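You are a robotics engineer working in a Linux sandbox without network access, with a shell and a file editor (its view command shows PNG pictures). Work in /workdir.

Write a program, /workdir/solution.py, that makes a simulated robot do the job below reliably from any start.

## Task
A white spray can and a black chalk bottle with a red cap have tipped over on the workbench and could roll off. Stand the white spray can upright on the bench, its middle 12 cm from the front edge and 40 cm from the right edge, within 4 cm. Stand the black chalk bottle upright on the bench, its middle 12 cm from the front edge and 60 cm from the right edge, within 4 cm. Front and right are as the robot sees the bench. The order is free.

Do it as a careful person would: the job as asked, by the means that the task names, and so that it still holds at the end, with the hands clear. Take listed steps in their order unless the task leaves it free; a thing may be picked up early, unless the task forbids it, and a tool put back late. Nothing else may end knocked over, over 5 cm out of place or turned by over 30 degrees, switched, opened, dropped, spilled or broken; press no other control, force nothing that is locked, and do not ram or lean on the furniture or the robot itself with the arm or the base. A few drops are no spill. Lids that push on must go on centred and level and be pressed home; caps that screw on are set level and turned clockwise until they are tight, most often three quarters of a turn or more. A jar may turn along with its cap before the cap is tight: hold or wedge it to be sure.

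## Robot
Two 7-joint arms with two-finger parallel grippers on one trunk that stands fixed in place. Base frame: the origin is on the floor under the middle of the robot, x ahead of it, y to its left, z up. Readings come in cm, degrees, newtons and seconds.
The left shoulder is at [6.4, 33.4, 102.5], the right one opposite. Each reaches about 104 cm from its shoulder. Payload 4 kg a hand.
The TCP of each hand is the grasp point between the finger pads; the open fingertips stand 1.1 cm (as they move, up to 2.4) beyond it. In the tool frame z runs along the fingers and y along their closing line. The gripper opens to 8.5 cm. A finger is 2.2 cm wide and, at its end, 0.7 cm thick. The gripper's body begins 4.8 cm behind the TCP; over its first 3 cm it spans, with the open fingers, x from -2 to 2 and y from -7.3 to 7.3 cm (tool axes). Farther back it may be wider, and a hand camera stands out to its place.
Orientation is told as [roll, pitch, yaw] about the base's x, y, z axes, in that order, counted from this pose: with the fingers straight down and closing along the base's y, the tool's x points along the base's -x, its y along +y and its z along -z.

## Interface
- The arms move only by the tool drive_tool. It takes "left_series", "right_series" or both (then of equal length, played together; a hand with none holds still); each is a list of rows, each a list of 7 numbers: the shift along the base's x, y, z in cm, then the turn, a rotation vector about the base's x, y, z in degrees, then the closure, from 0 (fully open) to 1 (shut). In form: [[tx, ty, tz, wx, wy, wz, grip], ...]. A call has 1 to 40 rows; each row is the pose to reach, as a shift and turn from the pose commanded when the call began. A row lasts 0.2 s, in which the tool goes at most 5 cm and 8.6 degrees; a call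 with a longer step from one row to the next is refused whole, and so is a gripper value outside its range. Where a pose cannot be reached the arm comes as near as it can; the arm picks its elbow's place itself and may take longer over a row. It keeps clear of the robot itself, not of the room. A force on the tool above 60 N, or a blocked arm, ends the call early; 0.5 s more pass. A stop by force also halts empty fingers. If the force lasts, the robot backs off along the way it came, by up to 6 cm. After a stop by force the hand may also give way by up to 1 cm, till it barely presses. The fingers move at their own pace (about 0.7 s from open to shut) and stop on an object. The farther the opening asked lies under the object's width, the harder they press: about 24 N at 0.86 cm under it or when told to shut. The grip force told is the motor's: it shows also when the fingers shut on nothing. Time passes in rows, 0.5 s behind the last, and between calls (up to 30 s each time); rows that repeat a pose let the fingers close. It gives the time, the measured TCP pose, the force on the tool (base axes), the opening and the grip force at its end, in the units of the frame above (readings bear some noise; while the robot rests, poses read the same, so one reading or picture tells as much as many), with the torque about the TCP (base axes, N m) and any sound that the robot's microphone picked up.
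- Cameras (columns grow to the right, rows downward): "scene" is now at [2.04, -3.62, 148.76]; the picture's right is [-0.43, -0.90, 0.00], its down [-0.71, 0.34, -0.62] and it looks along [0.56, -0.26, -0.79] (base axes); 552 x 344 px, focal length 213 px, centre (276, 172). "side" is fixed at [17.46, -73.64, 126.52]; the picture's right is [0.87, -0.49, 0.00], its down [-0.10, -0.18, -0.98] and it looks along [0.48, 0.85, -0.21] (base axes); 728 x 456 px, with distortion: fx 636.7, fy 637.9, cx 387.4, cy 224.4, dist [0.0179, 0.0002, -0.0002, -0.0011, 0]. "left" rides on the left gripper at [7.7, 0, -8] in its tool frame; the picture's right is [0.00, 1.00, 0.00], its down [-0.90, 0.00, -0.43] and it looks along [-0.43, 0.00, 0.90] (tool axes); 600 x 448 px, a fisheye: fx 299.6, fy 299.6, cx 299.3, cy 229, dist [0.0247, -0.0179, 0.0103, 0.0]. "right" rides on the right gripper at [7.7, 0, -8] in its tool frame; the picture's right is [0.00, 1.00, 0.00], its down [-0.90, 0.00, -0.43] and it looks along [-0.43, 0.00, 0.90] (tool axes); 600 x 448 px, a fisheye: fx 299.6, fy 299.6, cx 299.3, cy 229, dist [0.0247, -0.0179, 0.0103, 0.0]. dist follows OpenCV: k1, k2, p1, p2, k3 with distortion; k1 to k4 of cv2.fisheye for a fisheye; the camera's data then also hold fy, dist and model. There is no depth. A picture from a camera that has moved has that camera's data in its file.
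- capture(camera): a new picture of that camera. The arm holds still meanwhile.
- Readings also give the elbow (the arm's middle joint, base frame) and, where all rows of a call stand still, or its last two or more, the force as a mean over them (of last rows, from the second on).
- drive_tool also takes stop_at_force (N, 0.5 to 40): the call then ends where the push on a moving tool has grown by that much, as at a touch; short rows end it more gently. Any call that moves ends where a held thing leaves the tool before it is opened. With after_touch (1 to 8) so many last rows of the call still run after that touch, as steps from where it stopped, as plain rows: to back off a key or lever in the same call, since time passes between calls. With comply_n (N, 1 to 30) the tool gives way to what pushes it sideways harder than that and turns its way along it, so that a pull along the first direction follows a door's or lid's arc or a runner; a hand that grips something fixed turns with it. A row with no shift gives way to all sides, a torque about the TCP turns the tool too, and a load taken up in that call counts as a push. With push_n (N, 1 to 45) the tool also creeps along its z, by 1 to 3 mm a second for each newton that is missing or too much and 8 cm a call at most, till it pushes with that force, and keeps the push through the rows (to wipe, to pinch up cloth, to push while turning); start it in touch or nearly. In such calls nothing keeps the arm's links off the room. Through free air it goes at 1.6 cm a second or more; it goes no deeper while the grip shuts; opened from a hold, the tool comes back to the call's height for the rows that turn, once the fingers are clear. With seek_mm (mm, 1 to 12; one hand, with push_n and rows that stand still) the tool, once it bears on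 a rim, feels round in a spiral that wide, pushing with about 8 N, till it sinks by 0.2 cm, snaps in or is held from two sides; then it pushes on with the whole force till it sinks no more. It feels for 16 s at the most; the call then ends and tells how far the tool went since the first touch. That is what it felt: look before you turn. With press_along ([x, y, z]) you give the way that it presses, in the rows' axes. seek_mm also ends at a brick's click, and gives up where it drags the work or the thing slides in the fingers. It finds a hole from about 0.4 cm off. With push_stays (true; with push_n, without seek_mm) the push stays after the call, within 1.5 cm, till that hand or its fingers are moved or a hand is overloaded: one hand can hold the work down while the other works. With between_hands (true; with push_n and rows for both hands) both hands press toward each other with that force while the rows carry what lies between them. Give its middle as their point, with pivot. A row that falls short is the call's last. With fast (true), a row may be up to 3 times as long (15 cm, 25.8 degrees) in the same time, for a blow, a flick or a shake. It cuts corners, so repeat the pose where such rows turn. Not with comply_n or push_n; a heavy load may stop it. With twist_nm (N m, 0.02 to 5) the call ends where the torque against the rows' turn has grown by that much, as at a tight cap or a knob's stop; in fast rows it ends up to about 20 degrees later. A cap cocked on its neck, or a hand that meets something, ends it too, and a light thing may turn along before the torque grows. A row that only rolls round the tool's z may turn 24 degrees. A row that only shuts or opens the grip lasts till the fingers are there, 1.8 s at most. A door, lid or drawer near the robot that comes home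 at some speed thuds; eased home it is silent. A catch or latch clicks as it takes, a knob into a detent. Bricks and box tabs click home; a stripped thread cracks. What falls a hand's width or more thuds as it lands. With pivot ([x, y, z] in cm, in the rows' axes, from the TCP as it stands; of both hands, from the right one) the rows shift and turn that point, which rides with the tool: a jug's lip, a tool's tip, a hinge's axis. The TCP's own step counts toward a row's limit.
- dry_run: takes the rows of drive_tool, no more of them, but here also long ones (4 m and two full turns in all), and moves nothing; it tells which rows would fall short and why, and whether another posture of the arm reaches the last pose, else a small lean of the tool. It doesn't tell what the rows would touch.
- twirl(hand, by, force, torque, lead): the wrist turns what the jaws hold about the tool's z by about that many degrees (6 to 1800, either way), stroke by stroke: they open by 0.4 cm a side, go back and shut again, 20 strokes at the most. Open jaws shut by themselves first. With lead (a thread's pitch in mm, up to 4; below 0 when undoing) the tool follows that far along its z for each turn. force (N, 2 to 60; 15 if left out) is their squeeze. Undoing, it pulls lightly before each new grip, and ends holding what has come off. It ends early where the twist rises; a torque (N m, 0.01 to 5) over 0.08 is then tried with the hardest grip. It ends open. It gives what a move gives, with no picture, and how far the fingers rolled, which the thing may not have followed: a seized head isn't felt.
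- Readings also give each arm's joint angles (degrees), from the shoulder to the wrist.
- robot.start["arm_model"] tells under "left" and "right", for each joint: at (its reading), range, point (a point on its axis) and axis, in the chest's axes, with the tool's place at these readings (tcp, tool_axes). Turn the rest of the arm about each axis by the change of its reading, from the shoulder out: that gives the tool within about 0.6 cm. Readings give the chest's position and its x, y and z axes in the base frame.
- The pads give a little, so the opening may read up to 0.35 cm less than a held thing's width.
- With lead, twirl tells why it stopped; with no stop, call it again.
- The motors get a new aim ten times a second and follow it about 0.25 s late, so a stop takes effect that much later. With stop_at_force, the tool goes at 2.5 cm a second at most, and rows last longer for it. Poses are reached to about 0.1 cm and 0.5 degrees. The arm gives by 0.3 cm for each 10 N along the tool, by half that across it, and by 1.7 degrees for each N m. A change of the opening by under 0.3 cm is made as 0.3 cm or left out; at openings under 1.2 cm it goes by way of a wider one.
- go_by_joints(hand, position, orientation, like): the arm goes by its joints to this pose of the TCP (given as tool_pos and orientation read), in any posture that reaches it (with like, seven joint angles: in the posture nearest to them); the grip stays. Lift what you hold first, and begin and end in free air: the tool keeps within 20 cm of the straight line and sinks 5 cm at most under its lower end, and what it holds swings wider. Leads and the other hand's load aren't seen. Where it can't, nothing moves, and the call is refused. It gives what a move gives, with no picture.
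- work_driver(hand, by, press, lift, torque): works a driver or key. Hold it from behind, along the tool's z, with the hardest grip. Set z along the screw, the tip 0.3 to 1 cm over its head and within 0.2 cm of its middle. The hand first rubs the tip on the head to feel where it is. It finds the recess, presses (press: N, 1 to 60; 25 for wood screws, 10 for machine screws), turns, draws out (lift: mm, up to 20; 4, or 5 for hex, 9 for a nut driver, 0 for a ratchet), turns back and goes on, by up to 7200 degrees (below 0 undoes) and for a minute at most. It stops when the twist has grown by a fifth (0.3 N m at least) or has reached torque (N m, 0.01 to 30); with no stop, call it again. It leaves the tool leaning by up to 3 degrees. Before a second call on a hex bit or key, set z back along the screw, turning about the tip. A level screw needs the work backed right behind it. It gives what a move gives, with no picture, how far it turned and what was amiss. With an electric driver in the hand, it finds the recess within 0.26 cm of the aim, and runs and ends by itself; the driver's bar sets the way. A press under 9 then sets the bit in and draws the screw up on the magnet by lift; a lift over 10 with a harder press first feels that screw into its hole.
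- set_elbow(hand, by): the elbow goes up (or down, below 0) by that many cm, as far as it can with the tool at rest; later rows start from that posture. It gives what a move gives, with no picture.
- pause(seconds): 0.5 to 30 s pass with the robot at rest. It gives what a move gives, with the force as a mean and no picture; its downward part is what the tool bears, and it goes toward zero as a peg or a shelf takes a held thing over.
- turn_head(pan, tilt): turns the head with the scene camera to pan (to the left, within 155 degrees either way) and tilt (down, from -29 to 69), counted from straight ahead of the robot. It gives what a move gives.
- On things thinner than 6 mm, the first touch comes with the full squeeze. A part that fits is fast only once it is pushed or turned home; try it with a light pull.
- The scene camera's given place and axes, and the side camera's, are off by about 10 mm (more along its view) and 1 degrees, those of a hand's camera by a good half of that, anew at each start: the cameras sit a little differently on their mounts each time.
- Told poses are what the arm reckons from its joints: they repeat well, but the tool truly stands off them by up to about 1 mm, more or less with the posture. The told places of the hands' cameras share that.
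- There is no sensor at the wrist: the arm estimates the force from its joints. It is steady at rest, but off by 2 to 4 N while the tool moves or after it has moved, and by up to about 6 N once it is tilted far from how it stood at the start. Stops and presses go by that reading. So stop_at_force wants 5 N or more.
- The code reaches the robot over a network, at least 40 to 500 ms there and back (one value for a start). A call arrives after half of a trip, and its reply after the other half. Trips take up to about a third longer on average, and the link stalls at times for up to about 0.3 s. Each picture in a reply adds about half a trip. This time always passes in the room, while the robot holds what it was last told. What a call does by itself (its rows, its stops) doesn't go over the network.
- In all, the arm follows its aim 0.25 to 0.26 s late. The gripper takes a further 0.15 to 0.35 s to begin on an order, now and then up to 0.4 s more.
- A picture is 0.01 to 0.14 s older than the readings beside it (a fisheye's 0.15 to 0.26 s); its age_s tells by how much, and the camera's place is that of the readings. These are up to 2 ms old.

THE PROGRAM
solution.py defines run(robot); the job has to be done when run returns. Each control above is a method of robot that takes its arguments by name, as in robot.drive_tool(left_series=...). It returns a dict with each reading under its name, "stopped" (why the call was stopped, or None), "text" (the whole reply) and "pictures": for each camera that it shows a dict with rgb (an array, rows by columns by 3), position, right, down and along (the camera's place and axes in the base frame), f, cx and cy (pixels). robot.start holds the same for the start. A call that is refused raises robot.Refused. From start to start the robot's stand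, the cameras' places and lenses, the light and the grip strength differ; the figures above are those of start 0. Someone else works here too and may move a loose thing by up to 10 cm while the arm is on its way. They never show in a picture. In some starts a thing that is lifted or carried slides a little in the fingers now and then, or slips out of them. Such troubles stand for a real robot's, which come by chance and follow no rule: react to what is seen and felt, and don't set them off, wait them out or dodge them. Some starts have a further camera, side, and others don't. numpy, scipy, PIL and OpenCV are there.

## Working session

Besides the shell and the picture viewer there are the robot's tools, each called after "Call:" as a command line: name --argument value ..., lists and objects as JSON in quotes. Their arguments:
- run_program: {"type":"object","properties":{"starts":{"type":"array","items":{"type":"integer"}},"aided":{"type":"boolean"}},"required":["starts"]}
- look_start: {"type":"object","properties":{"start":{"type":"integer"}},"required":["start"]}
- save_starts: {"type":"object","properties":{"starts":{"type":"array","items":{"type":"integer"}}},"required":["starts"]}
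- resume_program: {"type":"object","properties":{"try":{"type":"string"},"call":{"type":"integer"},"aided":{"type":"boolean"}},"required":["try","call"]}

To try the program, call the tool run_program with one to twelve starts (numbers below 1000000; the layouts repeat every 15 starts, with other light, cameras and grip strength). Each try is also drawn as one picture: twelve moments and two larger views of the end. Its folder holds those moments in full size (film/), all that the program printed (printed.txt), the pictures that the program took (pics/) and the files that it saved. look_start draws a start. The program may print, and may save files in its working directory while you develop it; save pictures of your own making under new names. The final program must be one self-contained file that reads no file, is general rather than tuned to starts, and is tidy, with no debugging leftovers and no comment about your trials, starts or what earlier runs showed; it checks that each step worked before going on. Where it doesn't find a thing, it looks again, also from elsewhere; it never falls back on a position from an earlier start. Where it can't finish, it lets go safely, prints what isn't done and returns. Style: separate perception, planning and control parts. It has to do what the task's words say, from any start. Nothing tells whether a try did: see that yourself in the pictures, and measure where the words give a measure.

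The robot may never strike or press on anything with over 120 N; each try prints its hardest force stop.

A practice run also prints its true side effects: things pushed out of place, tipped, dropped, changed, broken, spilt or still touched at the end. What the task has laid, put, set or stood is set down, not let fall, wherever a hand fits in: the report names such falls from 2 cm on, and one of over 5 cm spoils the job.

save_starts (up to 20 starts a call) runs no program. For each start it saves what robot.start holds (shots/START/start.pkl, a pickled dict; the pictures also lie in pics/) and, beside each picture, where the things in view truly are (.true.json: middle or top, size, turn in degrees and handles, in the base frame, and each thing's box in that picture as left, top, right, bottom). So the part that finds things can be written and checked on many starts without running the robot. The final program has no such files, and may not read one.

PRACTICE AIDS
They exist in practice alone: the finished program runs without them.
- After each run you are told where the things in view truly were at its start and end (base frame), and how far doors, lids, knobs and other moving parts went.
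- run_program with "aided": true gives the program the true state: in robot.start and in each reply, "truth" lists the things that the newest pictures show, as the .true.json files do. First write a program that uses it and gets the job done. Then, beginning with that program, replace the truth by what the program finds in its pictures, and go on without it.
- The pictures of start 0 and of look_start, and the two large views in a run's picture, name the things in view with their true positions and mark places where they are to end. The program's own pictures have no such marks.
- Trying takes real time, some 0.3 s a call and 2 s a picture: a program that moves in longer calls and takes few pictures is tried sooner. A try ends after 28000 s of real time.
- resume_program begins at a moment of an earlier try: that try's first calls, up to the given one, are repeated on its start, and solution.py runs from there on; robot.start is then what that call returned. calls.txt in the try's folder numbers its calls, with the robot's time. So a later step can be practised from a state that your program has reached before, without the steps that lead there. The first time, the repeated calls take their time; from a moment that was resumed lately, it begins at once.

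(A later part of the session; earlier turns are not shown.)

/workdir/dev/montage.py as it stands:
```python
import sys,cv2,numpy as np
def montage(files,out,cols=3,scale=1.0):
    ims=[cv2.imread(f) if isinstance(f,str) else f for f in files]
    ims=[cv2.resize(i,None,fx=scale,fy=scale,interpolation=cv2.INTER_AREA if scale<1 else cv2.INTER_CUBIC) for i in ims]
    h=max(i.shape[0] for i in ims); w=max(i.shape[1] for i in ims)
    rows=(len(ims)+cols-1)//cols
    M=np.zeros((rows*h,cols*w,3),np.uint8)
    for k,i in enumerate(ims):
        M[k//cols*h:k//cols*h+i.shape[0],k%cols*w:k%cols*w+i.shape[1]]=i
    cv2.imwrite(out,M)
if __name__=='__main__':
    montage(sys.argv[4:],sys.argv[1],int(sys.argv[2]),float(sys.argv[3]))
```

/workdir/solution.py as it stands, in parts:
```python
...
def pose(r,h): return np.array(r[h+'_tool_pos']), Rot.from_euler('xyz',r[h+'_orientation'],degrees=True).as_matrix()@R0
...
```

```bash
cd /workdir; python3 dev/montage.py dev/m1.png 3 1 runs/003_start0/pics/{006_right,009_left,011_left,016_left,021_side,022_scene}.png; python3 -c "
import pickle
L=pickle.load(open('runs/003_start0/log0.pkl','rb'))
print(L[1].keys())
seen={}
for c in L:
    for t in c['truth']: seen[t['name']+str(t.get('centre'))]=t
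for t in seen.values(): print(t)
"; grep -n "'pictures'\|\] *$" runs/003_start0/printed.txt | rev | cut -c1-60 | rev | sed -n 5,8p
```

```text
dict_keys(['stopped', 'text', 'taken', 'truth', 'pictures'])
{'name': 'fly spray can', 'centre': [72.3, -5.7, 91.1], 'size': [6.2, 6.2, 23.6], 'yaw': 39.0, 'tilt': 90, 'foot_top_z': [87.5, 94.7]}
{'name': 'assembly bench', 'top': [87.0, 30.0, 88.0], 'size': [196.0, 86.0], 'yaw': 90.0}
{'name': 'chalk bottle', 'centre': [80.2, 8.4, 90.5], 'size': [5.2, 5.2, 10.7], 'yaw': -159.0, 'tilt': 90, 'foot_top_z': [87.0, 94.1]}
{'name': 'fly spray cap', 'centre': [65.3, 3.0, 91.1], 'size': [6.1, 6.0, 4.8], 'yaw': 39.0, 'tilt': 90, 'foot_top_z': [87.5, 94.7]}
{'name': 'floor offcut', 'centre': [59.0, 17.0, 88.9], 'size': [34.0, 4.2, 1.9], 'yaw': 90.0, 'tilt': 0, 'foot_top_z': [88.0, 89.9]}
{'name': 'bench drill direction switch', 'centre': [81.8, -49.4, 106.7], 'handles': [[84.0, -50.2, 106.7]], 'moves': 'slides', 'axis': [-0.94, 0.34, 0.0], 'now': 0.4, 'shut_open': [-0.4, 0.4]}
{'name': 'bench drill', 'centre': [81.9, -50.1, 103.2], 'size': [13.7, 6.8, 18.7], 'yaw': 70.0, 'tilt': 180, 'foot_top_z': [93.8, 112.5]}
{'name': 'bench drill trigger', 'centre': [82.9, -47.5, 105.0], 'handles': [[83.1, -46.9, 105.0]], 'moves': 'slides', 'axis': [-0.34, -0.94, 0.0], 'now': -0.0, 'shut_open': [0.0, 0.7]}
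{'name': 'waste elbow', 'centre': [69.6, 17.4, 90.3], 'size': [9.2, 9.2, 4.6], 'yaw': 89.0, 'tilt': 0, 'foot_top_z': [88.0, 92.6]}
{'name': 'chalk bottle cap', 'centre': [81.8, 3.9, 90.5], 'size': [3.1, 3.0, 2.2], 'yaw': -159.0, 'tilt': 90, 'foot_top_z': [88.5, 92.6]}
{'name': 'dowel', 'centre': [86.4, 9.0, 92.7], 'moves': 'slides', 'axis': [0.0, 0.0, -1.0], 'now': 0.0, 'shut_open': [0.0, 1.4]}
{'name': 'dowelled rail', 'centre': [86.5, 17.0, 89.6], 'size': [24.0, 4.5, 3.2], 'yaw': 90.0, 'tilt': 0, 'foot_top_z': [88.0, 91.2]}
{'name': 'dowel', 'centre': [86.5, 25.0, 92.7], 'moves': 'slides', 'axis': [0.0, 0.0, -1.0], 'now': 0.0, 'shut_open': [0.0, 1.4]}
{'name': 'old batten', 'centre': [86.0, -14.0, 89.7], 'size': [30.0, 4.2, 3.5], 'yaw': 94.0, 'tilt': 0, 'foot_top_z': [88.0, 91.5]}
{'name': 'floor offcut', 'centre': [65.0, -25.0, 88.9], 'size': [42.0, 3.0, 1.9], 'yaw': 90.0, 'tilt': 0, 'foot_top_z': [88.0, 89.9]}
{'name': 'carpenter pencil', 'centre': [96.1, 7.5, 88.4], 'size': [15.0, 1.4, 0.8], 'yaw': 98.0, 'tilt': 0, 'foot_top_z': [88.0, 88.8]}
{'name': 'front right screw', 'centre': [109.0, 7.8, 111.0], 'moves': 'slides', 'axis': [0.0, 0.0, -1.0], 'now': 0.0, 'shut_open': [0.0, 2.2]}
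{'name': 'cross-head screwdriver', 'centre': [74.3, -22.3, 89.2], 'size': [19.8, 2.8, 2.8], 'yaw': 110.0, 'tilt': 15, 'foot_top_z': [87.3, 91.1]}
{'name': 'cam lock', 'centre': [91.0, 43.0, 89.1], 'moves': 'turns', 'axis': [0.0, 0.0, -1.0], 'pivot': [91.0, 43.0, 89.7], 'now': 0.0, 'shut_open': [0.0, 180.0]}
{'name': 'front left screw', 'centre': [109.0, 36.2, 111.0], 'moves': 'slides', 'axis': [0.0, 0.0, -1.0], 'now': 0.0, 'shut_open': [0.0, 2.2]}bash: rev: command not found
bash: rev: command not found
```

View /workdir/dev/m1.png

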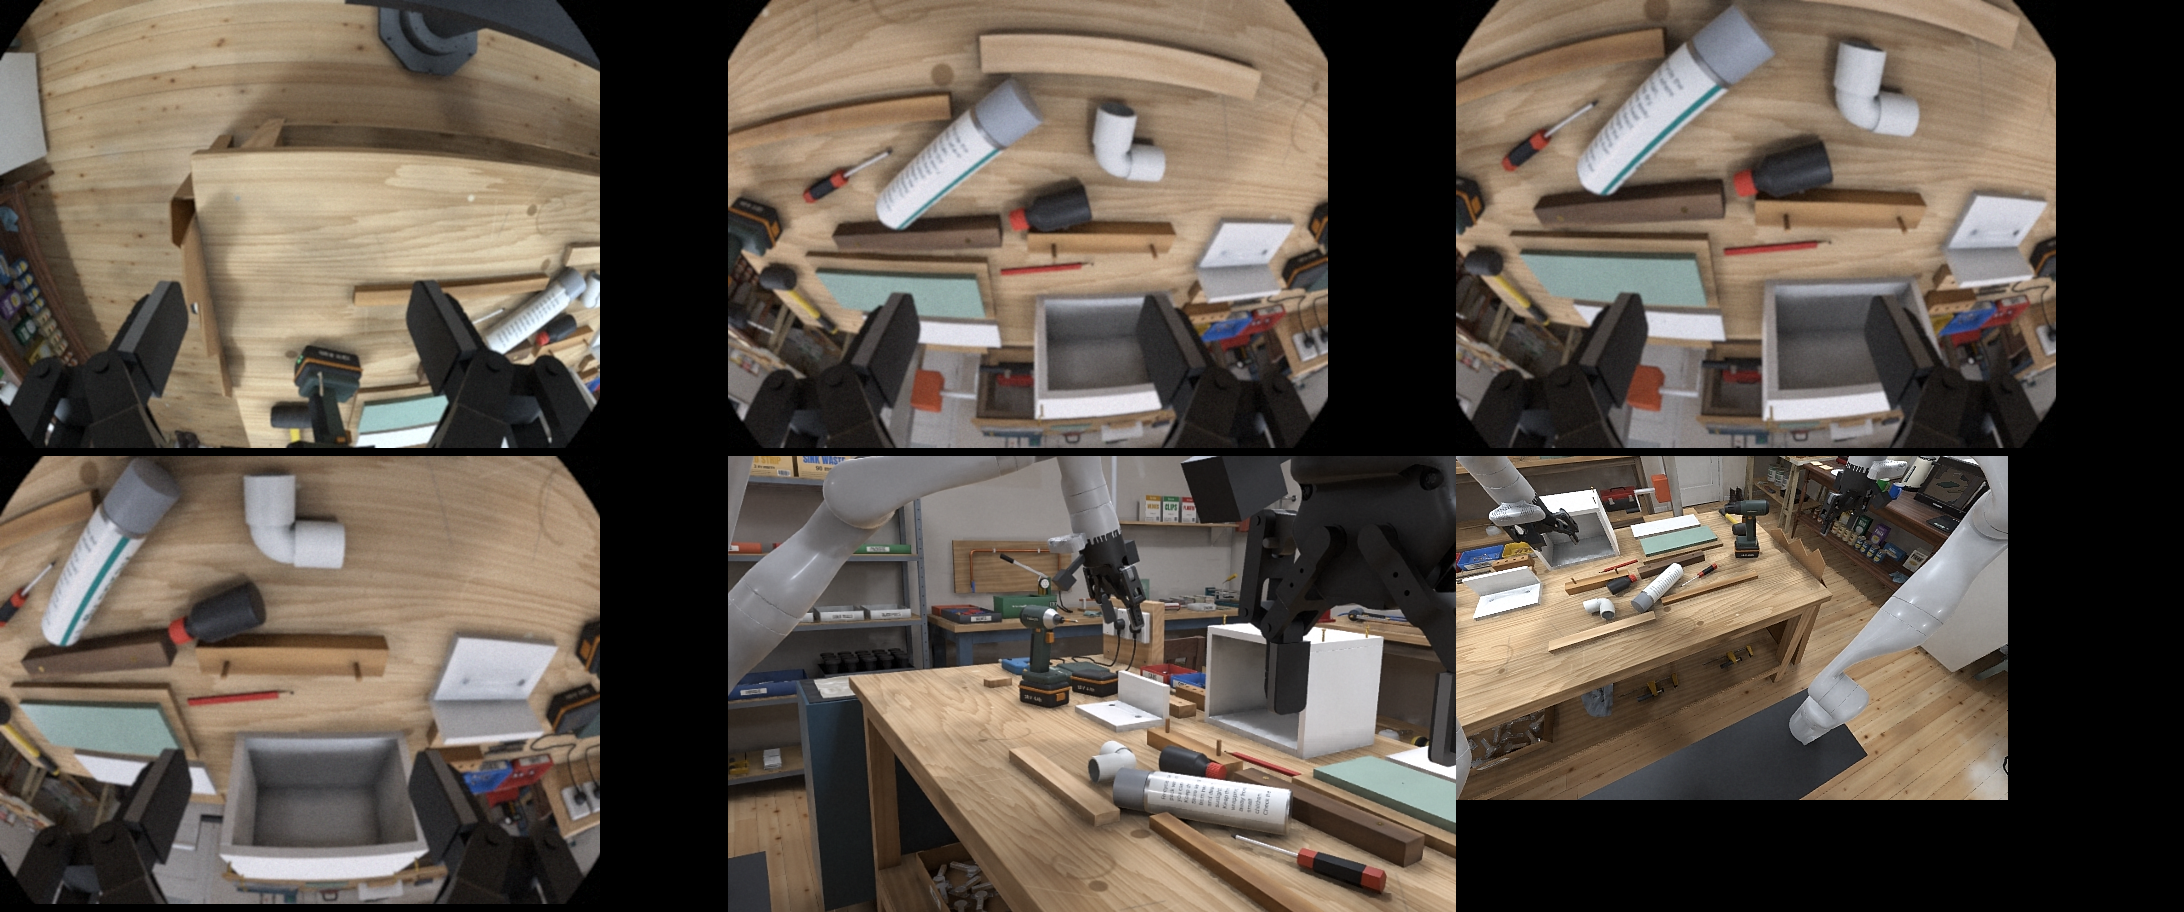

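```bash
mkdir -p /workdir/src; cd /workdir/src; cat > a_geometry.py <<'E'
"""Stand the spray can and the chalk bottle upright at their places on the bench.

Parts: geometry, perception (cameras, bench, things), planning (arms, paths, grasps),
control (moves and grips) and the job that ties them together.
Lengths are in cm and angles in radians, in the robot's base frame, unless a name says otherwise.
"""
import itertools
from dataclasses import dataclass, replace

import cv2
import numpy as np
from scipy import ndimage, optimize
from scipy.spatial.transform import Rotation, Slerp

# ======================================================================================
# Geometry
# ======================================================================================

HANDS = ("left", "right")
UP = np.array([0.0, 0.0, 1.0])
FINGERS_DOWN = np.diag([-1.0, 1.0, -1.0])


class Trouble(Exception):
    """A step did not work out; the message says which."""


def norm(v):
    return np.linalg.norm(v, axis=-1)


def unit(v):
    return v / np.maximum(norm(v), 1e-9)[..., None]


def dot(a, b):
    return (a * b).sum(-1)


def level(v):
    return v * np.array([1.0, 1.0, 0.0])


def heading(angle):
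    return np.stack([np.cos(angle), np.sin(angle), np.zeros_like(angle)], -1)


def apply(rotation, v):
    return np.einsum("...ij,...j->...i", rotation, v)


def inverse(rotation):
    return np.swapaxes(rotation, -1, -2)


def turn(vector):
    """Rotation matrices for rotation vectors of any batch shape."""
    vector = np.asarray(vector, float)
    return Rotation.from_rotvec(vector.reshape(-1, 3)).as_matrix().reshape(vector.shape + (3,))


def turn_vector(rotation):
    return Rotation.from_matrix(rotation.reshape(-1, 3, 3)).as_rotvec().reshape(rotation.shape[:-1])


def swing(a, b):
    """Rotation vector of the shortest turn from direction a to direction b."""
    normal = np.cross(a, b)
    return unit(normal) * np.arctan2(norm(normal), dot(a, b))[..., None]


def frame(z, x):
    """Axes (as columns) with the given z and with x as near to the given one as can be."""
    z = unit(np.asarray(z, float))
    x = unit(x - z * dot(x, z)[..., None])
    return np.stack(np.broadcast_arrays(x, np.cross(z, x), z), -1)


def combinations(*choices):
    """One array for each list of choices, together running through all combinations."""
    return np.array(list(itertools.product(*choices)), float).T


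@dataclass
class Pose:
    """A position and axes, or a batch of them (a path is a batch too)."""
    p: np.ndarray
    R: np.ndarray

    def __getitem__(self, index):
        return Pose(self.p[index], self.R[index])

    def __len__(self):
        return len(self.p)

    def shifted(self, by):
        p = self.p + by
        return Pose(p, np.broadcast_to(self.R, p.shape + (3,)))

    def backed(self, distance):
        return self.shifted(-self.R[..., 2] * np.asarray(distance)[..., None])

    def place(self, points):
        return self.p[..., None, :] + points @ inverse(self.R)

    def local(self, points):
        return (points - self.p[..., None, :]) @ self.R


def chain(*poses):
    """One path through single poses and paths."""
    return Pose(np.concatenate([pose.p.reshape(-1, 3) for pose in poses]),
                np.concatenate([pose.R.reshape(-1, 3, 3) for pose in poses]))


@dataclass(frozen=True)
class Shape:
    """A round thing: its body and its cap as (height over the base, radius) rings."""
    name: str
    body: tuple
    cap: tuple
    holds: tuple        # range of heights where the fingers may take it
    balance: float      # height of its centre of mass

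    @property
    def radius(self):
        return self.body[0][1]

    @property
    def length(self):
        return self.cap[-1][0]

    def radius_at(self, height):
        return np.interp(height, *np.array(self.body + self.cap).T)

    def distance(self, height, radial):
        """Distance to the surface from points given in cylinder coordinates."""
        beside = radial - self.radius_at(height)
        beyond = np.maximum(-height, height - self.length)
        return np.hypot(np.maximum(beside, 0), np.maximum(beyond, 0)) + np.minimum(np.maximum(beside, beyond), 0)


CAN = Shape("white spray can", ((0.0, 3.1), (20.5, 3.1)), ((20.6, 3.05), (25.4, 3.05)), (7.0, 16.0), 10.8)
BOTTLE = Shape("black chalk bottle", ((0.0, 2.55), (6.4, 2.55), (9.0, 1.3)), ((9.05, 1.5), (11.25, 1.5)),
               (2.2, 5.2), 4.2)


@dataclass
class Thing:
    """A shape somewhere: the middle of its base and the direction from there to its cap."""
    shape: Shape
    base: np.ndarray
    axis: np.ndarray

    def at(self, height):
        return self.base + self.axis * np.asarray(height)[..., None]

    @property
    def middle(self):
        return self.at(self.shape.length / 2)

    @property
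    def tilt(self):
        return np.arccos(np.clip(self.axis[..., 2], -1, 1))

    def distance(self, points):
        offset = points - self.base
        height = dot(offset, self.axis)
        return self.shape.distance(height, norm(offset - self.axis * height[..., None]))

    def rings(self, profile, count=24):
        """Points round the rings of a profile, with the batch shape in front."""
        axes = frame(self.axis, np.array([0.6, 0.48, 0.64]))
        angle = np.linspace(0, 2 * np.pi, count, endpoint=False)
        points = np.concatenate([heading(angle) * radius + UP * height for height, radius in profile])
        return Pose(self.base, axes).place(points)

    def skin(self, count=12):
        heights = np.linspace(0, self.shape.length, 9)
        return self.rings(zip(heights, self.shape.radius_at(heights)), count)

    def offset_from(self, other):
        """How far the end that has moved most is from where it is in the other pose."""
        ends = np.array([0.0, self.shape.length])
        return norm(self.at(ends) - other.at(ends)).max()

    def seen_from(self, pose):
        return Thing(self.shape, apply(inverse(pose.R), self.base - pose.p), apply(inverse(pose.R), self.axis))

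    def carried_by(self, pose):
        return Thing(self.shape, pose.p + apply(pose.R, self.base), apply(pose.R, self.axis))

E
cat > ../dev/armtest.py <<'E'
import sys,pickle,json,cv2
exec(open('/workdir/src/a_geometry.py').read())
def box(x,y,z): return np.array(list(itertools.product(x,y,z)),float)
def parts(w):
    tip=np.sqrt(5.7**2-(w-0.55)**2)-3.24
    out=[]
    for s in (1,-1):
        out.append(box((-1.1,1.1),(s*w,s*(w+0.7)),(tip-1,tip)))
        out.append(box((-1.1,1.1),(s*w,s*(w+1.3)),(tip-3.8,tip-1)))
        out.append(box((-1.9,1.9),(s*w,s*(w+3.0)),(tip-9,tip-4.4)))
    out.append(box((-2,2),(-3,3),(-9,-4.8)))
    out.append(box((-3.8,3.8),(-3.8,3.8),(-20,-9)))
    out.append(box((6.6,10.2),(-1.5,1.5),(-11.2,-7.5)))
    out.append(box((-6,-3.8),(-1.5,1.5),(-11.5,-7)))
    out.append(box((3.8,7.5),(-5,5),(-16.5,-14.2)))
    return out
ims=[]
for st,hand in [(0,'right'),(4,'left'),(2,'left'),(3,'right'),(5,'left'),(1,'left')]:
    s=pickle.load(open(f'/workdir/shots/{st}/start.pkl','rb')); c=s['pictures']['side']
    T=Pose(np.array(s[hand+'_tool_pos']),Rotation.from_euler('xyz',s[hand+'_orientation'],degrees=True).as_matrix()@FINGERS_DOWN)
    Rc=np.column_stack([c['right'],c['down'],c['along']])
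    def pr(P):
        q=(P-c['position'])@Rc; return q[:,:2]/q[:,2:]*c['f']+[c['cx'],c['cy']]
    d=np.linalg.norm(T.p-c['position']); k=20/(c['f']/d)
    ctr=pr(T.place(np.array([[0,0,-8.]])))[0]
    M=np.array([[k,0,260-k*ctr[0]],[0,k,260-k*ctr[1]]])
    im=cv2.warpAffine((255*(c['rgb'][...,::-1]/255)**.6).astype('uint8'),M,(520,520),flags=cv2.INTER_CUBIC)
    for b in parts(4.25):
        uv=pr(T.place(b))*k+M[:,2]
        cv2.polylines(im,[cv2.convexHull(uv.astype(np.int32))],True,(0,255,0),1)
    ims.append(im)
from montage import montage
montage(ims,'/workdir/dev/m1.png',3)
E
cd ../dev; python3 armtest.py
```

```text
(no output)
```

View /workdir/dev/m1.png

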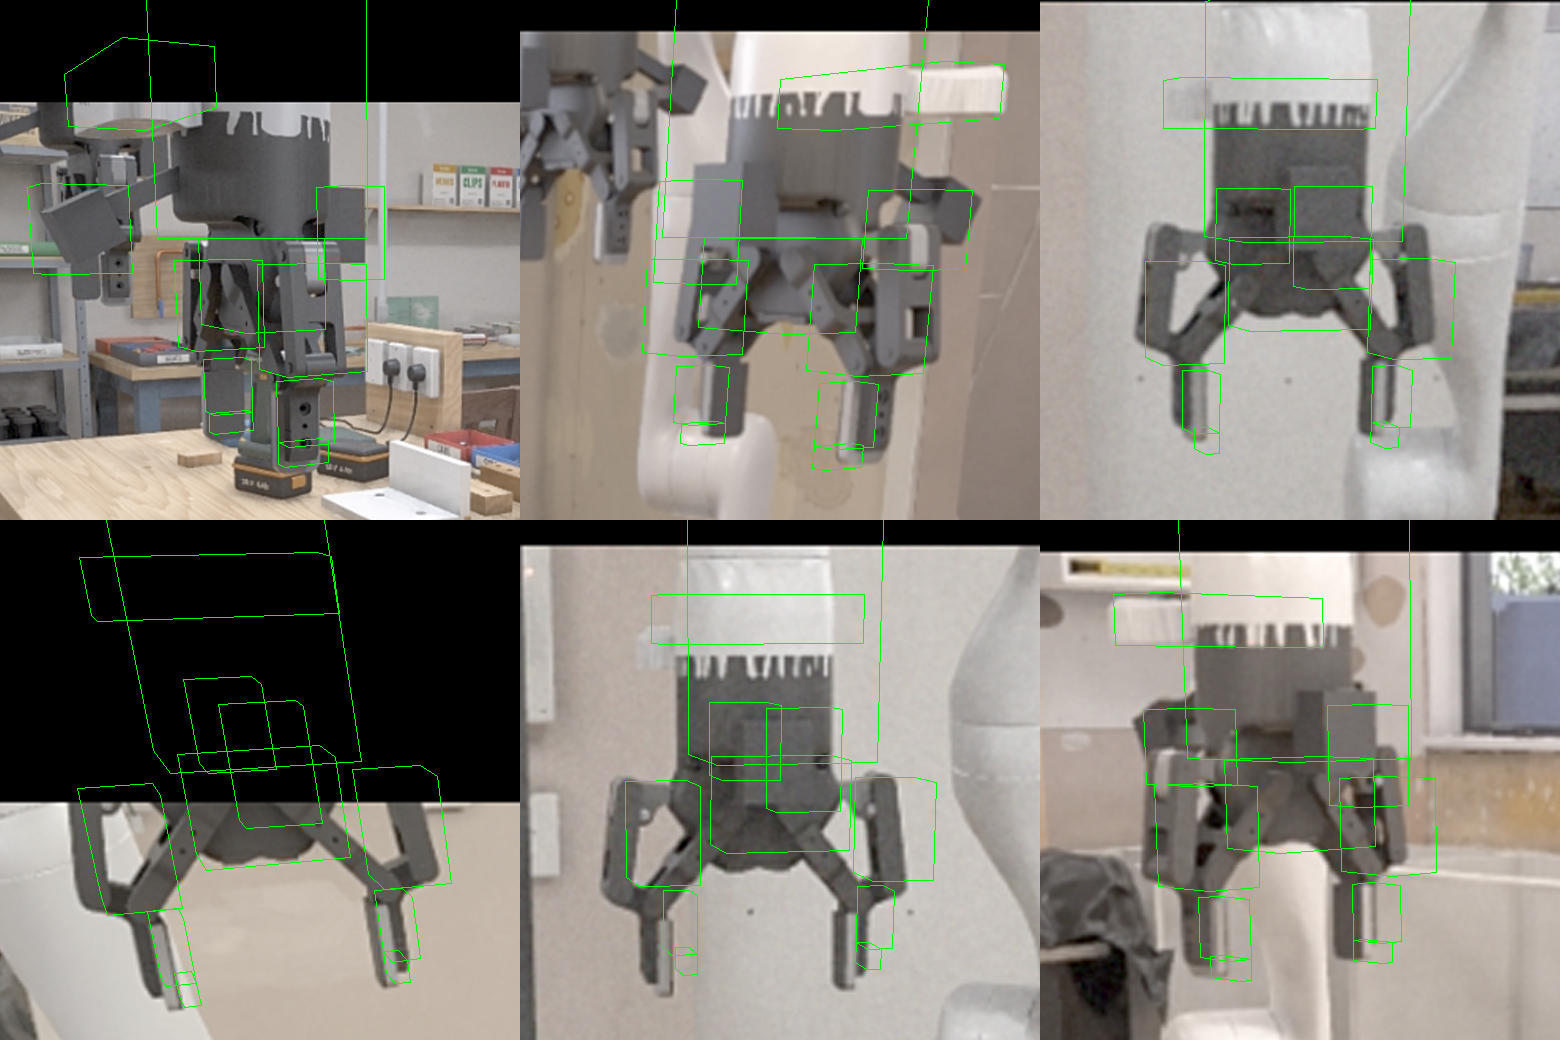

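```bash
cd /workdir/src; cat > b_gripper.py <<'E'

FULL_OPENING = 8.5


def fingertip(opening):
    """How far the fingertips stand beyond the TCP; they swing forward as they close."""
    return np.sqrt(5.7 ** 2 - (opening / 2 - 0.55) ** 2) - 3.24


def gripper_parts(opening):
    """Convex parts of the hand as sets of points in the tool frame: the two fingers first."""
    def box(x, y, z):
        return combinations(x, y, z).T

    def drum(radius, heights):
        return np.concatenate([heading(np.arange(10) * np.pi / 5) * radius + UP * z for z in heights])

    gap, tip = opening / 2, fingertip(opening)
    finger = np.concatenate([box((-1.1, 0, 1.1), (gap, gap + 0.7), (tip,)),
                             box((-1.0, 1.0), (gap, gap + 1.4), (tip - 0.6, tip - 2.2, tip - 3.9))])
    links = box((-1.9, 1.9), (gap, gap + 3.0), (tip - 4.7, tip - 8.0, tip - 11.0))
    mirror = np.array([1, -1, 1])
    return [finger, finger * mirror, links, links * mirror,
            box((-2.0, 0, 2.0), (-3.0, -1.5, 0, 1.5, 3.0), (-4.8, -7.0, -9.0)),     # palm
            drum(3.9, (-9.0, -13.0, -17.0, -21.0)),                                 # flange
            box((6.7, 10.1), (-1.4, 0, 1.4), (-7.8, -11.4)),                        # camera
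            box((-6.0, -3.8), (-1.5, 0, 1.5), (-7.2, -11.8)),                       # connector
            box((3.8, 7.6), (-5.0, 0, 5.0), (-14.0, -16.6))]                        # wrist module

E
cat > d_planning.py <<'E'

# ======================================================================================
# Planning
# ======================================================================================

class Arm:
    """Kinematics of one arm for batches of joint angles."""
    LEVER = 30.0    # a miss by this length weighs as much as one by a radian

    def __init__(self, start, hand):
        model = start["arm_model"][hand]
        chest = Pose(np.array(start["chest position"]), np.array(start["chest axes"]).T)
        self.rest = np.radians(model["at"])
        self.low, self.high = np.radians(model["range"]).T
        self.points = chest.place(np.array(model["point"]))
        self.hinges = unit(np.array(model["axis"]) @ chest.R.T)
        tool_axes = np.array(model["tool_axes"]) @ chest.R.T
        self.tool = Pose(chest.place(np.array([model["tcp"]]))[0], frame(tool_axes[2], tool_axes[0]))
        self.shoulder = self.points[1]
        self.reach = norm(self.points[3] - self.points[1]) + norm(self.points[5] - self.points[3])
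        self.wrist_length = norm(self.tool.p - self.points[5])

    def forward(self, q):
        """The tool's pose, and a point and the axis of each joint."""
        rotation, shift = np.broadcast_to(np.eye(3), (len(q), 3, 3)), np.zeros((len(q), 3))
        points, hinges = [], []
        for point, hinge, angle in zip(self.points, self.hinges, (q - self.rest).T):
            points.append(rotation @ point + shift)
            hinges.append(rotation @ hinge)
            rotation = rotation @ turn(hinge * angle[:, None])
            shift = points[-1] - rotation @ point
        return Pose(rotation @ self.tool.p + shift, rotation @ self.tool.R), np.stack(points, 1), np.stack(hinges, 1)

    def solve(self, q, goal, steps):
        """Joint angles near q for the goals, with the elbow up and off the joints' ends; and the miss."""
        for step in range(steps + 1):
            tool, points, hinges = self.forward(q)
            miss = np.concatenate([(goal.p - tool.p) / self.LEVER, turn_vector(goal.R @ inverse(tool.R))], -1)
            if step == steps:
                return q, norm(miss) * self.LEVER
            jacobian = np.concatenate([np.cross(hinges, tool.p[:, None] - points) / self.LEVER, hinges], -1)
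            drift = 0.15 * (np.exp((self.low - q) / 0.2) - np.exp((q - self.high) / 0.2))
            drift[:, :3] += 0.003 * np.cross(hinges[:, :3], points[:, 3:4] - points[:, :3])[..., 2]
            rest = miss - apply(inverse(jacobian), drift)
            gram = inverse(jacobian) @ jacobian + 1e-3 * np.eye(6)
            change = drift + (jacobian @ np.linalg.solve(gram, rest[..., None]))[..., 0]
            change *= np.minimum(1.0, 0.5 / np.maximum(np.abs(change).max(-1, keepdims=True), 1e-9))
            q = np.clip(q + change, self.low, self.high)

    def slack(self, q, miss):
        """The least angle that a joint has left; negative where the pose is missed."""
        return np.where(miss < 0.5, np.minimum(q - self.low, self.high - q).min(-1), -1.0)

    def spare_reach(self, poses):
        return self.reach - norm(poses.backed(self.wrist_length).p - self.shoulder)

    def posture(self, goals):
        """Elbow-up joint angles for each goal, and their slack."""
        q = np.tile(self.rest, (len(goals), 1))
        outward = unit(level(goals.p - self.shoulder))
        now = self.forward(q[:1])[0]
        natural = Pose(self.shoulder + outward * 55 + UP * 5, frame(outward * 0.4 - UP, outward))
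        first = unit(level(now.p - self.shoulder))
        q[:, 0] += swing(first, outward)[:, 2] * self.hinges[0, 2]
        q[:, 6] = 0.0
        q, miss = self.solve(self.solve(q, natural, 8)[0], goals, 16)
        return q, self.slack(q, miss)

    def follow(self, q, paths):
        """Joint angles along each path (paths by steps), and the least slack on each."""
        q = np.broadcast_to(q, (len(paths), 7))
        postures, slacks = [], []
        for step in range(paths.p.shape[1]):
            q, miss = self.solve(q, paths[:, step], 5)
            postures.append(q)
            slacks.append(self.slack(q, miss))
        return np.stack(postures, 1), np.stack(slacks, 1)

    def links(self, q):
        """Centres of balls of LINK_RADIUS that cover the arm from its upper half to the flange."""
        points = self.forward(q.reshape(-1, 7))[1]
        spans = [(1, 3, (0.5, 0.75)), (3, 5, (0, 0.25, 0.5, 0.75)), (5, 6, (0, 0.4, 0.7))]
        balls = [points[:, a] + (points[:, b] - points[:, a]) * share for a, b, shares in spans for share in shares]
        return np.stack(balls, 1).reshape(q.shape[:-1] + (-1, 3))


LINK_RADIUS = 5.0

E
cat > ../dev/iktest.py <<'E'
import pickle,time
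for f in 'a_geometry b_gripper d_planning'.split(): exec(open(f'/workdir/src/{f}.py').read())
for st in (0,1,8):
  s=pickle.load(open(f'/workdir/shots/{st}/start.pkl','rb'))
  for h in HANDS:
    a=Arm(s,h); print(a.reach,a.wrist_length,a.shoulder)
    rng=np.random.default_rng(0); N=1000
    p=rng.uniform([40,-30,90],[90,30,115],(N,3)); out=unit(level(p-a.shoulder))
    R=turn(UP*0)@frame(out*rng.uniform(0,1,(N,1))-UP+rng.normal(0,.2,(N,3)),apply(turn(UP*rng.uniform(-2,2,(N,1))),out))
    G=Pose(p,R); t=time.time(); q,sl=a.posture(G); sp=a.spare_reach(G)
    print(h,time.time()-t,(sp>1).mean(),(sl>0.05).mean(),((sp>1)&(sl<0.05)).mean(), np.degrees(q[(sp>1)&(sl<0.05)][:3]).round(), np.degrees(q[sl>0.1][:3]).round())
E
cd ../dev; python3 iktest.py
```

```text
73.51708962261998 30.950014539576543 [  6.35  33.4  102.49]
left 0.0964818000793457 0.694 0.71 0.009 [[ -16.   31.  -57.  145.  -27.  -49.  -55.]
 [   8.    4.  -15.  139. -105.   19.  175.]
 [  19.    5.   -3.  145.  -44.  -17.  -71.]] [[ 10. -11.   6. 111. -27.  57. -53.]
 [ 17.  56.   3.  17.  -3. 103. -17.]
 [-45.  -5. -61. 135. -52.  -5. -47.]]
73.52985584433634 30.950080775338876 [  6.51 -32.83 102.49]
right 0.08270740509033203 0.713 0.316 0.397 [[ 175.  -40.   98.   70.   49.   80.   57.]
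 [ 175.  -47.  103.  101.  101.   49.   19.]
 [ 175.  -43.  119.  110.   88.   58. -175.]] [[163. -47. 135.  50.  36.  59. -44.]
 [168. -60. 116.  65.  50.  53.  81.]
 [167. -53. 123.  57.  26.  68.   6.]]
73.52295623518467 30.95006462029828 [  6.1966    33.502484 102.48    ]
left 0.08178281784057617 0.691 0.711 0.008 [[ -14.   29.  -53.  145.  -24.  -48.  -59.]
 [  11.    5.  -11.  145.  -46.  -18.  -70.]
 [ -12.    9.  -24.  145. -145.   30.  109.]] [[ -3. -10.  -4. 110. -30.  59. -50.]
 [ 16.  57.  -6.  17.   5. 103. -18.]
 [-47.  -5. -63. 135. -46.  -4. -53.]]
73.52015148347256 30.95001453957887 [  6.293384 -33.457488 102.48    ]
right 0.0842134952545166 0.705 0.72 0.005 [[ 35.   1.  42. 145.  31. -34.   0.]
 [  3.   3. -32. 144.  14. -23.  85.]
 [  1.  -3.  21. 131. -62.  40. 175.]] [[ 47.  28. -14.  59.   5.  71.  84.]
 [  4.  42.   6.  48. -11.  56. -24.]
 [ 54.  27.  -0.  96.  43.   8.  52.]]
73.5230831723415 30.950001615509105 [  6.096592  33.512448 102.47    ]
left 0.08404850959777832 0.689 0.709 0.008 [[ -14.   29.  -52.  145.  -23.  -47.  -60.]
 [   6.    5.  -16.  145.  -47.  -18.  -68.]
 [ -22.   11.  -36.  145. -150.   28.  114.]] [[-12. -10. -11. 110. -32.  60. -47.]
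 [ 15.  57. -11.  16.  10. 103. -19.]
 [-49.  -5. -64. 135. -41.  -4. -58.]]
73.51513897087484 30.950025848135525 [  6.29338  -33.457484 102.47    ]
right 0.0804753303527832 0.705 0.717 0.005 [[ 34.   1.  41. 145.  31. -34.   0.]
 [  2.   3. -33. 144.  14. -23.  85.]
 [  0.  -3.  20. 131. -62.  40. 175.]] [[ 46.  28. -15.  59.   5.  71.  84.]
 [  4.  42.   6.  48. -10.  56. -24.]
 [ 54.  27.  -1.  96.  43.   8.  51.]]
```

```bash
cd /workdir/src; python3 - <<'E'
import re
s=open('d_planning.py').read()
old=s[s.index("    def posture(self, goals):"):s.index("    def follow(")]
new='''    def outward(self, points):
        return unit(level(points - self.shoulder))

    def leaning(self, points, lean, twist):
        """Tool poses that lean away from the shoulder; with no twist the camera is on the far side."""
        outward, lean = self.outward(points), np.asarray(lean)[..., None]
        along = outward * np.sin(lean) - UP * np.cos(lean)
        return Pose(points, turn(along * np.asarray(twist)[..., None]) @ frame(along, outward + UP * lean))

    def posture(self, goals):
        """Elbow-up joint angles for each goal, and their slack."""
        q = np.tile(self.BENT, (len(goals), 1))
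        q[:, 0] = swing(self.outward(self.forward(q[:1])[0].p), self.outward(goals.p))[:, 2] * self.hinges[0, 2]
        q, miss = self.solve(q, goals, 20)
        return q, self.slack(q, miss)

'''
s=s.replace(old,new).replace("as much as one by a radian\n","as much as one by a radian\n    BENT = np.array([0.0, 0.5, 0.0, 1.0, 0.0, 1.2, 0.0])\n")
s=s.replace("LINK_RADIUS = 5.0\n","").rstrip()+'''


class Obstacles:
    """What a hand has to keep clear of: the bench with its clutter, round things and the other arm."""

    def __init__(self, relief, things, balls):
        self.relief, self.things, self.balls = relief, things, balls

    def clearance(self, points):
        """The least distance from any of the points (last batch axis) to an obstacle."""
        room = self.relief.clearance(points)
        for thing in self.things:
            room = np.minimum(room, thing.distance(points))
        sparse = points[..., ::1 + points.shape[-2] // 40, :]
        return np.minimum(room.min(-1), norm(sparse[..., None, :] - self.balls).min((-1, -2)) - BALL_RADIUS - 2.0)

    def arm_clearance(self, arm, q, poses, opening):
        hand = self.clearance(poses.place(np.concatenate(gripper_parts(opening))))
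        return np.minimum(hand, self.clearance(arm.links(q)) - BALL_RADIUS)


def wanted_clearance(room, path, margin):
    """The margin to keep along paths; it grows from what there is at their two ends."""
    from_start = room[:, :1] + 0.3 * norm(path.p - path.p[:, :1])
    from_end = room[:, -1:] + 0.3 * norm(path.p - path.p[:, -1:])
    return np.minimum(margin, np.minimum(from_start, from_end) - 0.3)


def plan_route(arm, q, start, goal, obstacles, opening):
    """A path for the empty hand through free air, or None."""
    winding, rise, pull, lean = combinations((0, -1, 1), (0, 8, 16, 26), (0, 10), (0, 0.35))
    share = np.linspace(0, 1, 25)
    progress = (share ** 2 * (3 - 2 * share))[:, None]
    bump = np.minimum(1, 4 * np.minimum(share, 1 - share))[:, None]
    tip = swing(start.R[:, 2], goal.R[:, 2])
    twist = turn_vector(inverse(turn(tip) @ start.R) @ goal.R)[2] + 2 * np.pi * winding
    line = start.p + (goal.p - start.p) * progress
    outward = arm.outward(line)
    paths = Pose(line + bump * (rise[:, None, None] * UP - pull[:, None, None] * outward),
                 turn(np.cross(outward, UP) * bump * lean[:, None, None])
                 @ turn(tip * progress) @ start.R @ turn(UP * progress * twist[:, None, None]))
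    postures, slack = arm.follow(q, paths)
    room = obstacles.arm_clearance(arm, postures, paths, opening)
    fine = (room >= wanted_clearance(room, paths, 4.0)).all(1) & (slack[:, 3:].min(1) > 0.03)
    cost = rise + pull + 15 * lean + 10 * np.abs(twist) - 60 * np.minimum(slack[:, 3:].min(1), 0.25)
    return paths[np.argmin(np.where(fine, cost, np.inf))] if fine.any() else None


def plan_viewpoints(arm, lens, mount, target, extent, obstacles, count):
    """Tool poses from which the hand's camera sees a patch round the target from well spread places."""
    azimuth, spread, lean, twist = combinations(np.arange(12) * np.pi / 6, (4, 11, 18), (0.15, 0.4, 0.65, 0.9),
                                                (-1.5, -0.8, 0, 0.8, 1.5))
    eye = target + heading(azimuth) * spread[:, None] + UP * (22 + 0.4 * extent)
    axes = arm.leaning(eye, lean, twist).R
    poses = Pose(eye - apply(axes, mount.p), axes)
    patch = target + np.concatenate([heading(np.arange(10) * np.pi / 5) * extent * part for part in (0.2, 0.6, 1.0)])
    seen = lens.sees(Pose(eye, axes @ mount.R).local(patch)).mean(-1)
    q, slack = arm.posture(poses)
    fine = (slack > 0.15) & (arm.spare_reach(poses) > 1.5) & (seen > 0.6)
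    fine[fine] = obstacles.arm_clearance(arm, q[fine], poses[fine], FULL_OPENING) > 5.0
    poses, eye, merit = poses[fine], eye[fine], (25 * seen - np.abs(twist))[fine]
    chosen, apart = [], -0.3 * norm(level(eye - target))
    for _ in range(min(count, len(poses))):
        chosen.append(np.argmax(merit + np.minimum(apart, 13.0)))
        apart = norm(eye[:, None] - eye[chosen]).min(1)
    return [poses[index] for index in chosen]

'''
open('d_planning.py','w').write(s.replace("LINK_RADIUS","BALL_RADIUS"))
s=open('b_gripper.py').read().replace("FULL_OPENING = 8.5\n","FULL_OPENING = 8.5\nBALL_RADIUS = 5.0    # of the balls that stand for an arm's links\n")
open('b_gripper.py','w').write(s)
E
cat > c1_camera.py <<'E'

# ======================================================================================
# Perception
# ======================================================================================

class Lens:
    """Maps between a camera's own axes and its pixels; `clear` marks the pixels that show the room."""

    def __init__(self, picture):
        self.focal = np.array([picture["f"], picture.get("fy", picture["f"])])
        self.centre = np.array([picture["cx"], picture["cy"]])
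        self.size = np.array(picture["rgb"].shape[1::-1])
        self.slants = np.linspace(0, 1.45, 400)
        if picture.get("model") == "fisheye":
            self.radii = self.slants * np.polyval([*picture["dist"][::-1], 1.0], self.slants ** 2)
            widest = 1.0
        else:
            self.radii, widest = np.tan(self.slants), 1.4
        pixels = np.stack(np.meshgrid(*map(np.arange, self.size)), -1)
        self.clear = self.rays(pixels)[..., 2] > np.cos(widest)

    def pixels(self, points):
        aside = np.maximum(np.hypot(points[..., 0], points[..., 1]), 1e-9)
        radius = np.interp(np.arctan2(aside, points[..., 2]), self.slants, self.radii)
        return points[..., :2] * (radius / aside)[..., None] * self.focal + self.centre

    def rays(self, pixels):
        flat = (pixels - self.centre) / self.focal
        slant = np.interp(norm(flat), self.radii, self.slants)[..., None]
        return np.concatenate([unit(flat) * np.sin(slant), np.cos(slant)], -1)

    def sees(self, points):
        pixels = np.rint(self.pixels(points)).astype(int)
        inside = np.clip(pixels, 1, self.size - 2)
        return (pixels == inside).all(-1) & self.clear[inside[..., 1], inside[..., 0]]

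    def block(self, solids, margin):
        """Mark as hidden what lies behind convex solids, each given as points in the camera's axes."""
        hidden = np.zeros(self.clear.shape, np.uint8)
        spikes = np.concatenate([np.eye(3), -np.eye(3)]) * margin
        for points in solids:
            points = (points[:, None] + spikes).reshape(-1, 3)
            points = points[points[:, 2] > 0.3]
            if len(points) > 2:
                cv2.fillConvexPoly(hidden, cv2.convexHull(self.pixels(points).astype(np.int32)), 1)
        self.clear = self.clear & (hidden == 0)


class View:
    """One picture with the pose it was taken from and the robot's own solids at that time."""

    def __init__(self, camera, picture, solids):
        self.camera, self.picture, self.solids = camera, picture, solids
        self.rgb = cv2.GaussianBlur(picture["rgb"].astype(np.float32), (0, 0), 0.7)
        axes = np.column_stack([picture["right"], picture["down"], picture["along"]])
        self.told = Pose(np.array(picture["position"], float), Rotation.from_matrix(axes).as_matrix())
        self.correct(np.zeros(6), 0.9)

    def moved(self, error):
        """The camera's pose if its mount is off by this shift and turn (in its own axes)."""
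        return Pose(self.told.p + self.told.R @ error[:3], self.told.R @ turn(error[3:]))

    def correct(self, error, margin):
        self.pose, self.lens = self.moved(error), Lens(self.picture)
        self.lens.block([self.pose.local(points) for points in self.solids], margin)

    def pixels(self, points):
        return self.lens.pixels((points - self.pose.p) @ self.pose.R)

    def sees(self, points):
        return self.lens.sees((points - self.pose.p) @ self.pose.R)

    def sample(self, image, points):
        """Values of an image of this view at a 2-d array of points, and where they are seen."""
        pixels = self.pixels(points).astype(np.float32)
        seen = cv2.remap(self.lens.clear.view(np.uint8), pixels, None, cv2.INTER_NEAREST)
        return cv2.remap(image, pixels, None, cv2.INTER_LINEAR, borderMode=cv2.BORDER_REPLICATE), seen > 0

E
cat > c3_relief.py <<'E'

class Relief:
    """Height map of the bench and of what lies on it."""
    CELL = 0.25
    CORNER = np.array([15.0, -110.0])
    RADII = (0.0, 0.25, 0.5, 0.75, 1.0, 1.5, 2.0, 3.0, 4.5, 6.5, 9.0)

    def __init__(self, top):
        self.top = top
        self.heights = np.zeros((460, 880), np.float32)
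        self.refresh()

    def refresh(self):
        discs = [cv2.getStructuringElement(cv2.MORPH_ELLIPSE, (2 * round(r / self.CELL) + 1,) * 2) for r in self.RADII]
        self.grown = np.stack([cv2.dilate(self.heights, disc) for disc in discs], -1)

    def cells(self, points):
        index = np.rint((points[..., :2] - self.CORNER) / self.CELL).astype(int)
        return tuple(np.moveaxis(np.clip(index, 0, np.array(self.heights.shape) - 1), -1, 0))

    def clearance(self, points):
        """Distance from each point to the surface, negative under it."""
        over = (points[..., 2:] - self.top).astype(np.float32) - self.grown[self.cells(points)]
        room = np.sqrt((np.maximum(over, 0) ** 2 + np.float32(self.RADII) ** 2).min(-1))
        return np.where(over[..., 0] < 0, over[..., 0], np.minimum(room, 11.0))

E
cat > e_control.py <<'E'

# ======================================================================================
# Control
# ======================================================================================

class Hands:
    """Moves and grips through the robot's interface; keeps the newest readings."""
    BRISK, GENTLE, SLOW, CREEP = (4.0, 0.13), (2.2, 0.085), (0.9, 0.04), (0.2, 0.02)    # cm and radians a row

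    def __init__(self, robot):
        self.robot, self.readings = robot, robot.start
        self.closure = dict.fromkeys(HANDS, 0.0)

    def pose(self, hand):
        turned = Rotation.from_euler("xyz", self.readings[f"{hand}_orientation"], degrees=True)
        return Pose(np.array(self.readings[f"{hand}_tool_pos"]), turned.as_matrix() @ FINGERS_DOWN)

    def joints(self, hand):
        return np.radians(self.readings[f"{hand}_joint angles"])

    def opening(self, hand):
        return self.readings[f"{hand}_opening"]

    def is_at(self, hand, goal, tolerance):
        pose = self.pose(hand)
        return norm(pose.p - goal.p) + 10 * norm(turn_vector(pose.R @ goal.R.T)) < tolerance

    def rows(self, hand, path):
        origin = self.pose(hand)
        turns = np.degrees(turn_vector(path.R @ origin.R.T))
        return np.column_stack([path.p - origin.p, turns, np.full(len(path), self.closure[hand])])

    def drive(self, hand, rows, **options):
        """One call; returns why it was stopped, or None."""
        self.readings = self.robot.drive_tool(**{f"{hand}_series": np.round(rows, 3).tolist()}, **options)
        return self.readings["stopped"]

    def move(self, hand, path, pace, **options):
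        """Follow a path from where the hand is, easing in and out; returns why it was stopped, or None."""
        path = chain(self.pose(hand), path)
        steps = np.maximum(norm(np.diff(path.p, axis=0)) / pace[0],
                           norm(turn_vector(path.R[1:] @ inverse(path.R[:-1]))) / pace[1])
        due = np.concatenate([[0], np.cumsum(steps + 1e-6)])
        count = int(np.ceil(due[-1])) + 2
        speed = np.minimum(np.minimum(np.arange(count), np.arange(count)[::-1]) + 1, 3)
        times = np.minimum(np.cumsum(speed) / speed.sum() * due[-1], due[-1])
        ahead = Pose(np.column_stack([np.interp(times, due, column) for column in path.p.T]),
                     Slerp(due, Rotation.from_matrix(path.R))(times).as_matrix())
        while len(ahead):
            rows = self.rows(hand, ahead[:40])
            rows = rows[:max(1, np.cumprod(norm(rows[:, 3:6]) < 160).sum())]
            jumps = np.diff(rows[:, :6], axis=0, prepend=0)
            if norm(jumps[0, :3]) > 4.9 or norm(jumps[0, 3:]) > 8.5:
                return "fell behind its path"
            rows = rows[:np.cumprod(norm(jumps[:, 3:]) <= 8.5).sum()]
            stopped = self.drive(hand, rows, **options)
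            if stopped:
                return stopped
            ahead = ahead[len(rows):]
        return None

    def can_follow(self, hand, path):
        """Whether the robot expects to reach every pose of the path."""
        picks = np.unique(np.linspace(0, len(path) - 1, 40).round().astype(int))
        try:
            reply = self.robot.dry_run(**{f"{hand}_series": np.round(self.rows(hand, path[picks]), 3).tolist()})
        except self.robot.Refused:
            return False
        return "fall short" not in reply["text"]

    def swing_to(self, hand, goal, joints):
        """Go by the joints into a given posture; returns whether the robot did."""
        angles = Rotation.from_matrix(goal.R @ FINGERS_DOWN).as_euler("xyz", degrees=True)
        try:
            self.readings = self.robot.go_by_joints(hand=hand, position=goal.p.tolist(), orientation=angles.tolist(),
                                                    like=np.degrees(joints).tolist())
        except self.robot.Refused:
            return False
        return self.is_at(hand, goal, 2.0)

    def set_opening(self, hand, opening):
        self.closure[hand] = float(np.clip(1 - opening / FULL_OPENING, 0, 1))
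        self.drive(hand, [[0.0] * 6 + [self.closure[hand]]] * 3)

    def wait(self, seconds):
        self.readings = self.robot.pause(seconds=seconds)

    def picture(self, camera):
        return self.robot.capture(camera=camera)["pictures"][camera]

E
cat > ../dev/gather.py <<'E'
import pickle
class Job:
    def __init__(s,robot):
        s.hands=Hands(robot); s.arms={h:Arm(robot.start,h) for h in HANDS}; s.relief=Relief(88.0); s.log=[]; s.robot=robot
    def balls(s,h):
        return np.concatenate([s.arms[h].links(s.hands.joints(h)), s.hands.pose(h).backed(np.array([2.,8.])).p])
    def solids(s):
        out=[]
        sph=unit(combinations((-1,0,1),(-1,0,1),(-1,0,1)).T)*BALL_RADIUS
        for h in HANDS:
            out+=[s.hands.pose(h).place(p) for p in gripper_parts(s.hands.opening(h))]
        return out
    def obstacles(s,h): return Obstacles(s.relief,[],s.balls('left' if h=='right' else 'right'))
    def snap(s,h,tag):
        c=s.robot.capture(camera=h)
        s.log.append(dict(tag=tag,camera=h,picture=c['pictures'][h],truth=c.get('truth'),readings={k:v for k,v in s.hands.readings.items() if k!='pictures'}))
        return View(h,c['pictures'][h],[s.hands.pose(h).place(p) for p in gripper_parts(s.hands.opening(h))[:5]])
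    def travel(s,h,goal):
        path=plan_route(s.arms[h],s.hands.joints(h),s.hands.pose(h),goal,s.obstacles(h),8.5)
        if path is None: print('no route',h,goal.p); return
        st=s.hands.move(h,path,Hands.BRISK)
        q=s.arms[h].posture(goal[None])[0][0]
        print(h,st,s.hands.is_at(h,goal,1),np.degrees(s.hands.joints(h)).round(),np.degrees(q).round(),s.hands.readings['time_s'])
def run(robot):
    j=Job(robot)
    for h,side in zip(HANDS,(1,-1)):
        g=j.arms[h].leaning(np.array([42,side*30,125.]),0.5,0.)
        q=j.arms[h].posture(g[None])[0][0]
        print(h,j.hands.swing_to(h,g,q),np.degrees(q).round(),j.hands.readings[h+'_joint angles'])
    for h,side in zip(HANDS,(1,-1)):
        v=j.snap(h,'survey')
        for x,y,lean,tw in [(48,12,.35,-.9),(60,22,.55,.6),(54,48,.35,-.6),(38,50,.6,.5)]:
            j.travel(h,j.arms[h].leaning(np.array([x,side*y,123.]),lean,tw*side)); v=j.snap(h,'survey')
        if h=='left':
            lens=v.lens; T=j.hands.pose(h); mount=Pose(T.local(v.pose.p[None])[0],T.R.T@v.pose.R)
    tr={t['name']:t for l in j.log for t in l['truth']}
    for name,ext in (('fly spray can',16),('chalk bottle',11)):
        for g in plan_viewpoints(j.arms['left'],lens,mount,np.array(tr[name]['centre']),ext,j.obstacles('left'),5):
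            j.travel('left',g); j.snap('left',name)
    for o in (7.5,6.5,5,8.5):
        j.hands.set_opening('left',o); print(o,j.hands.opening('left'))
    pickle.dump(dict(start={k:v for k,v in robot.start.items()},log=j.log),open('log.pkl','wb'))
E
cat a_geometry.py b_gripper.py c1_camera.py c3_relief.py d_planning.py e_control.py ../dev/gather.py > ../solution.py
```

```text
(no output)
```

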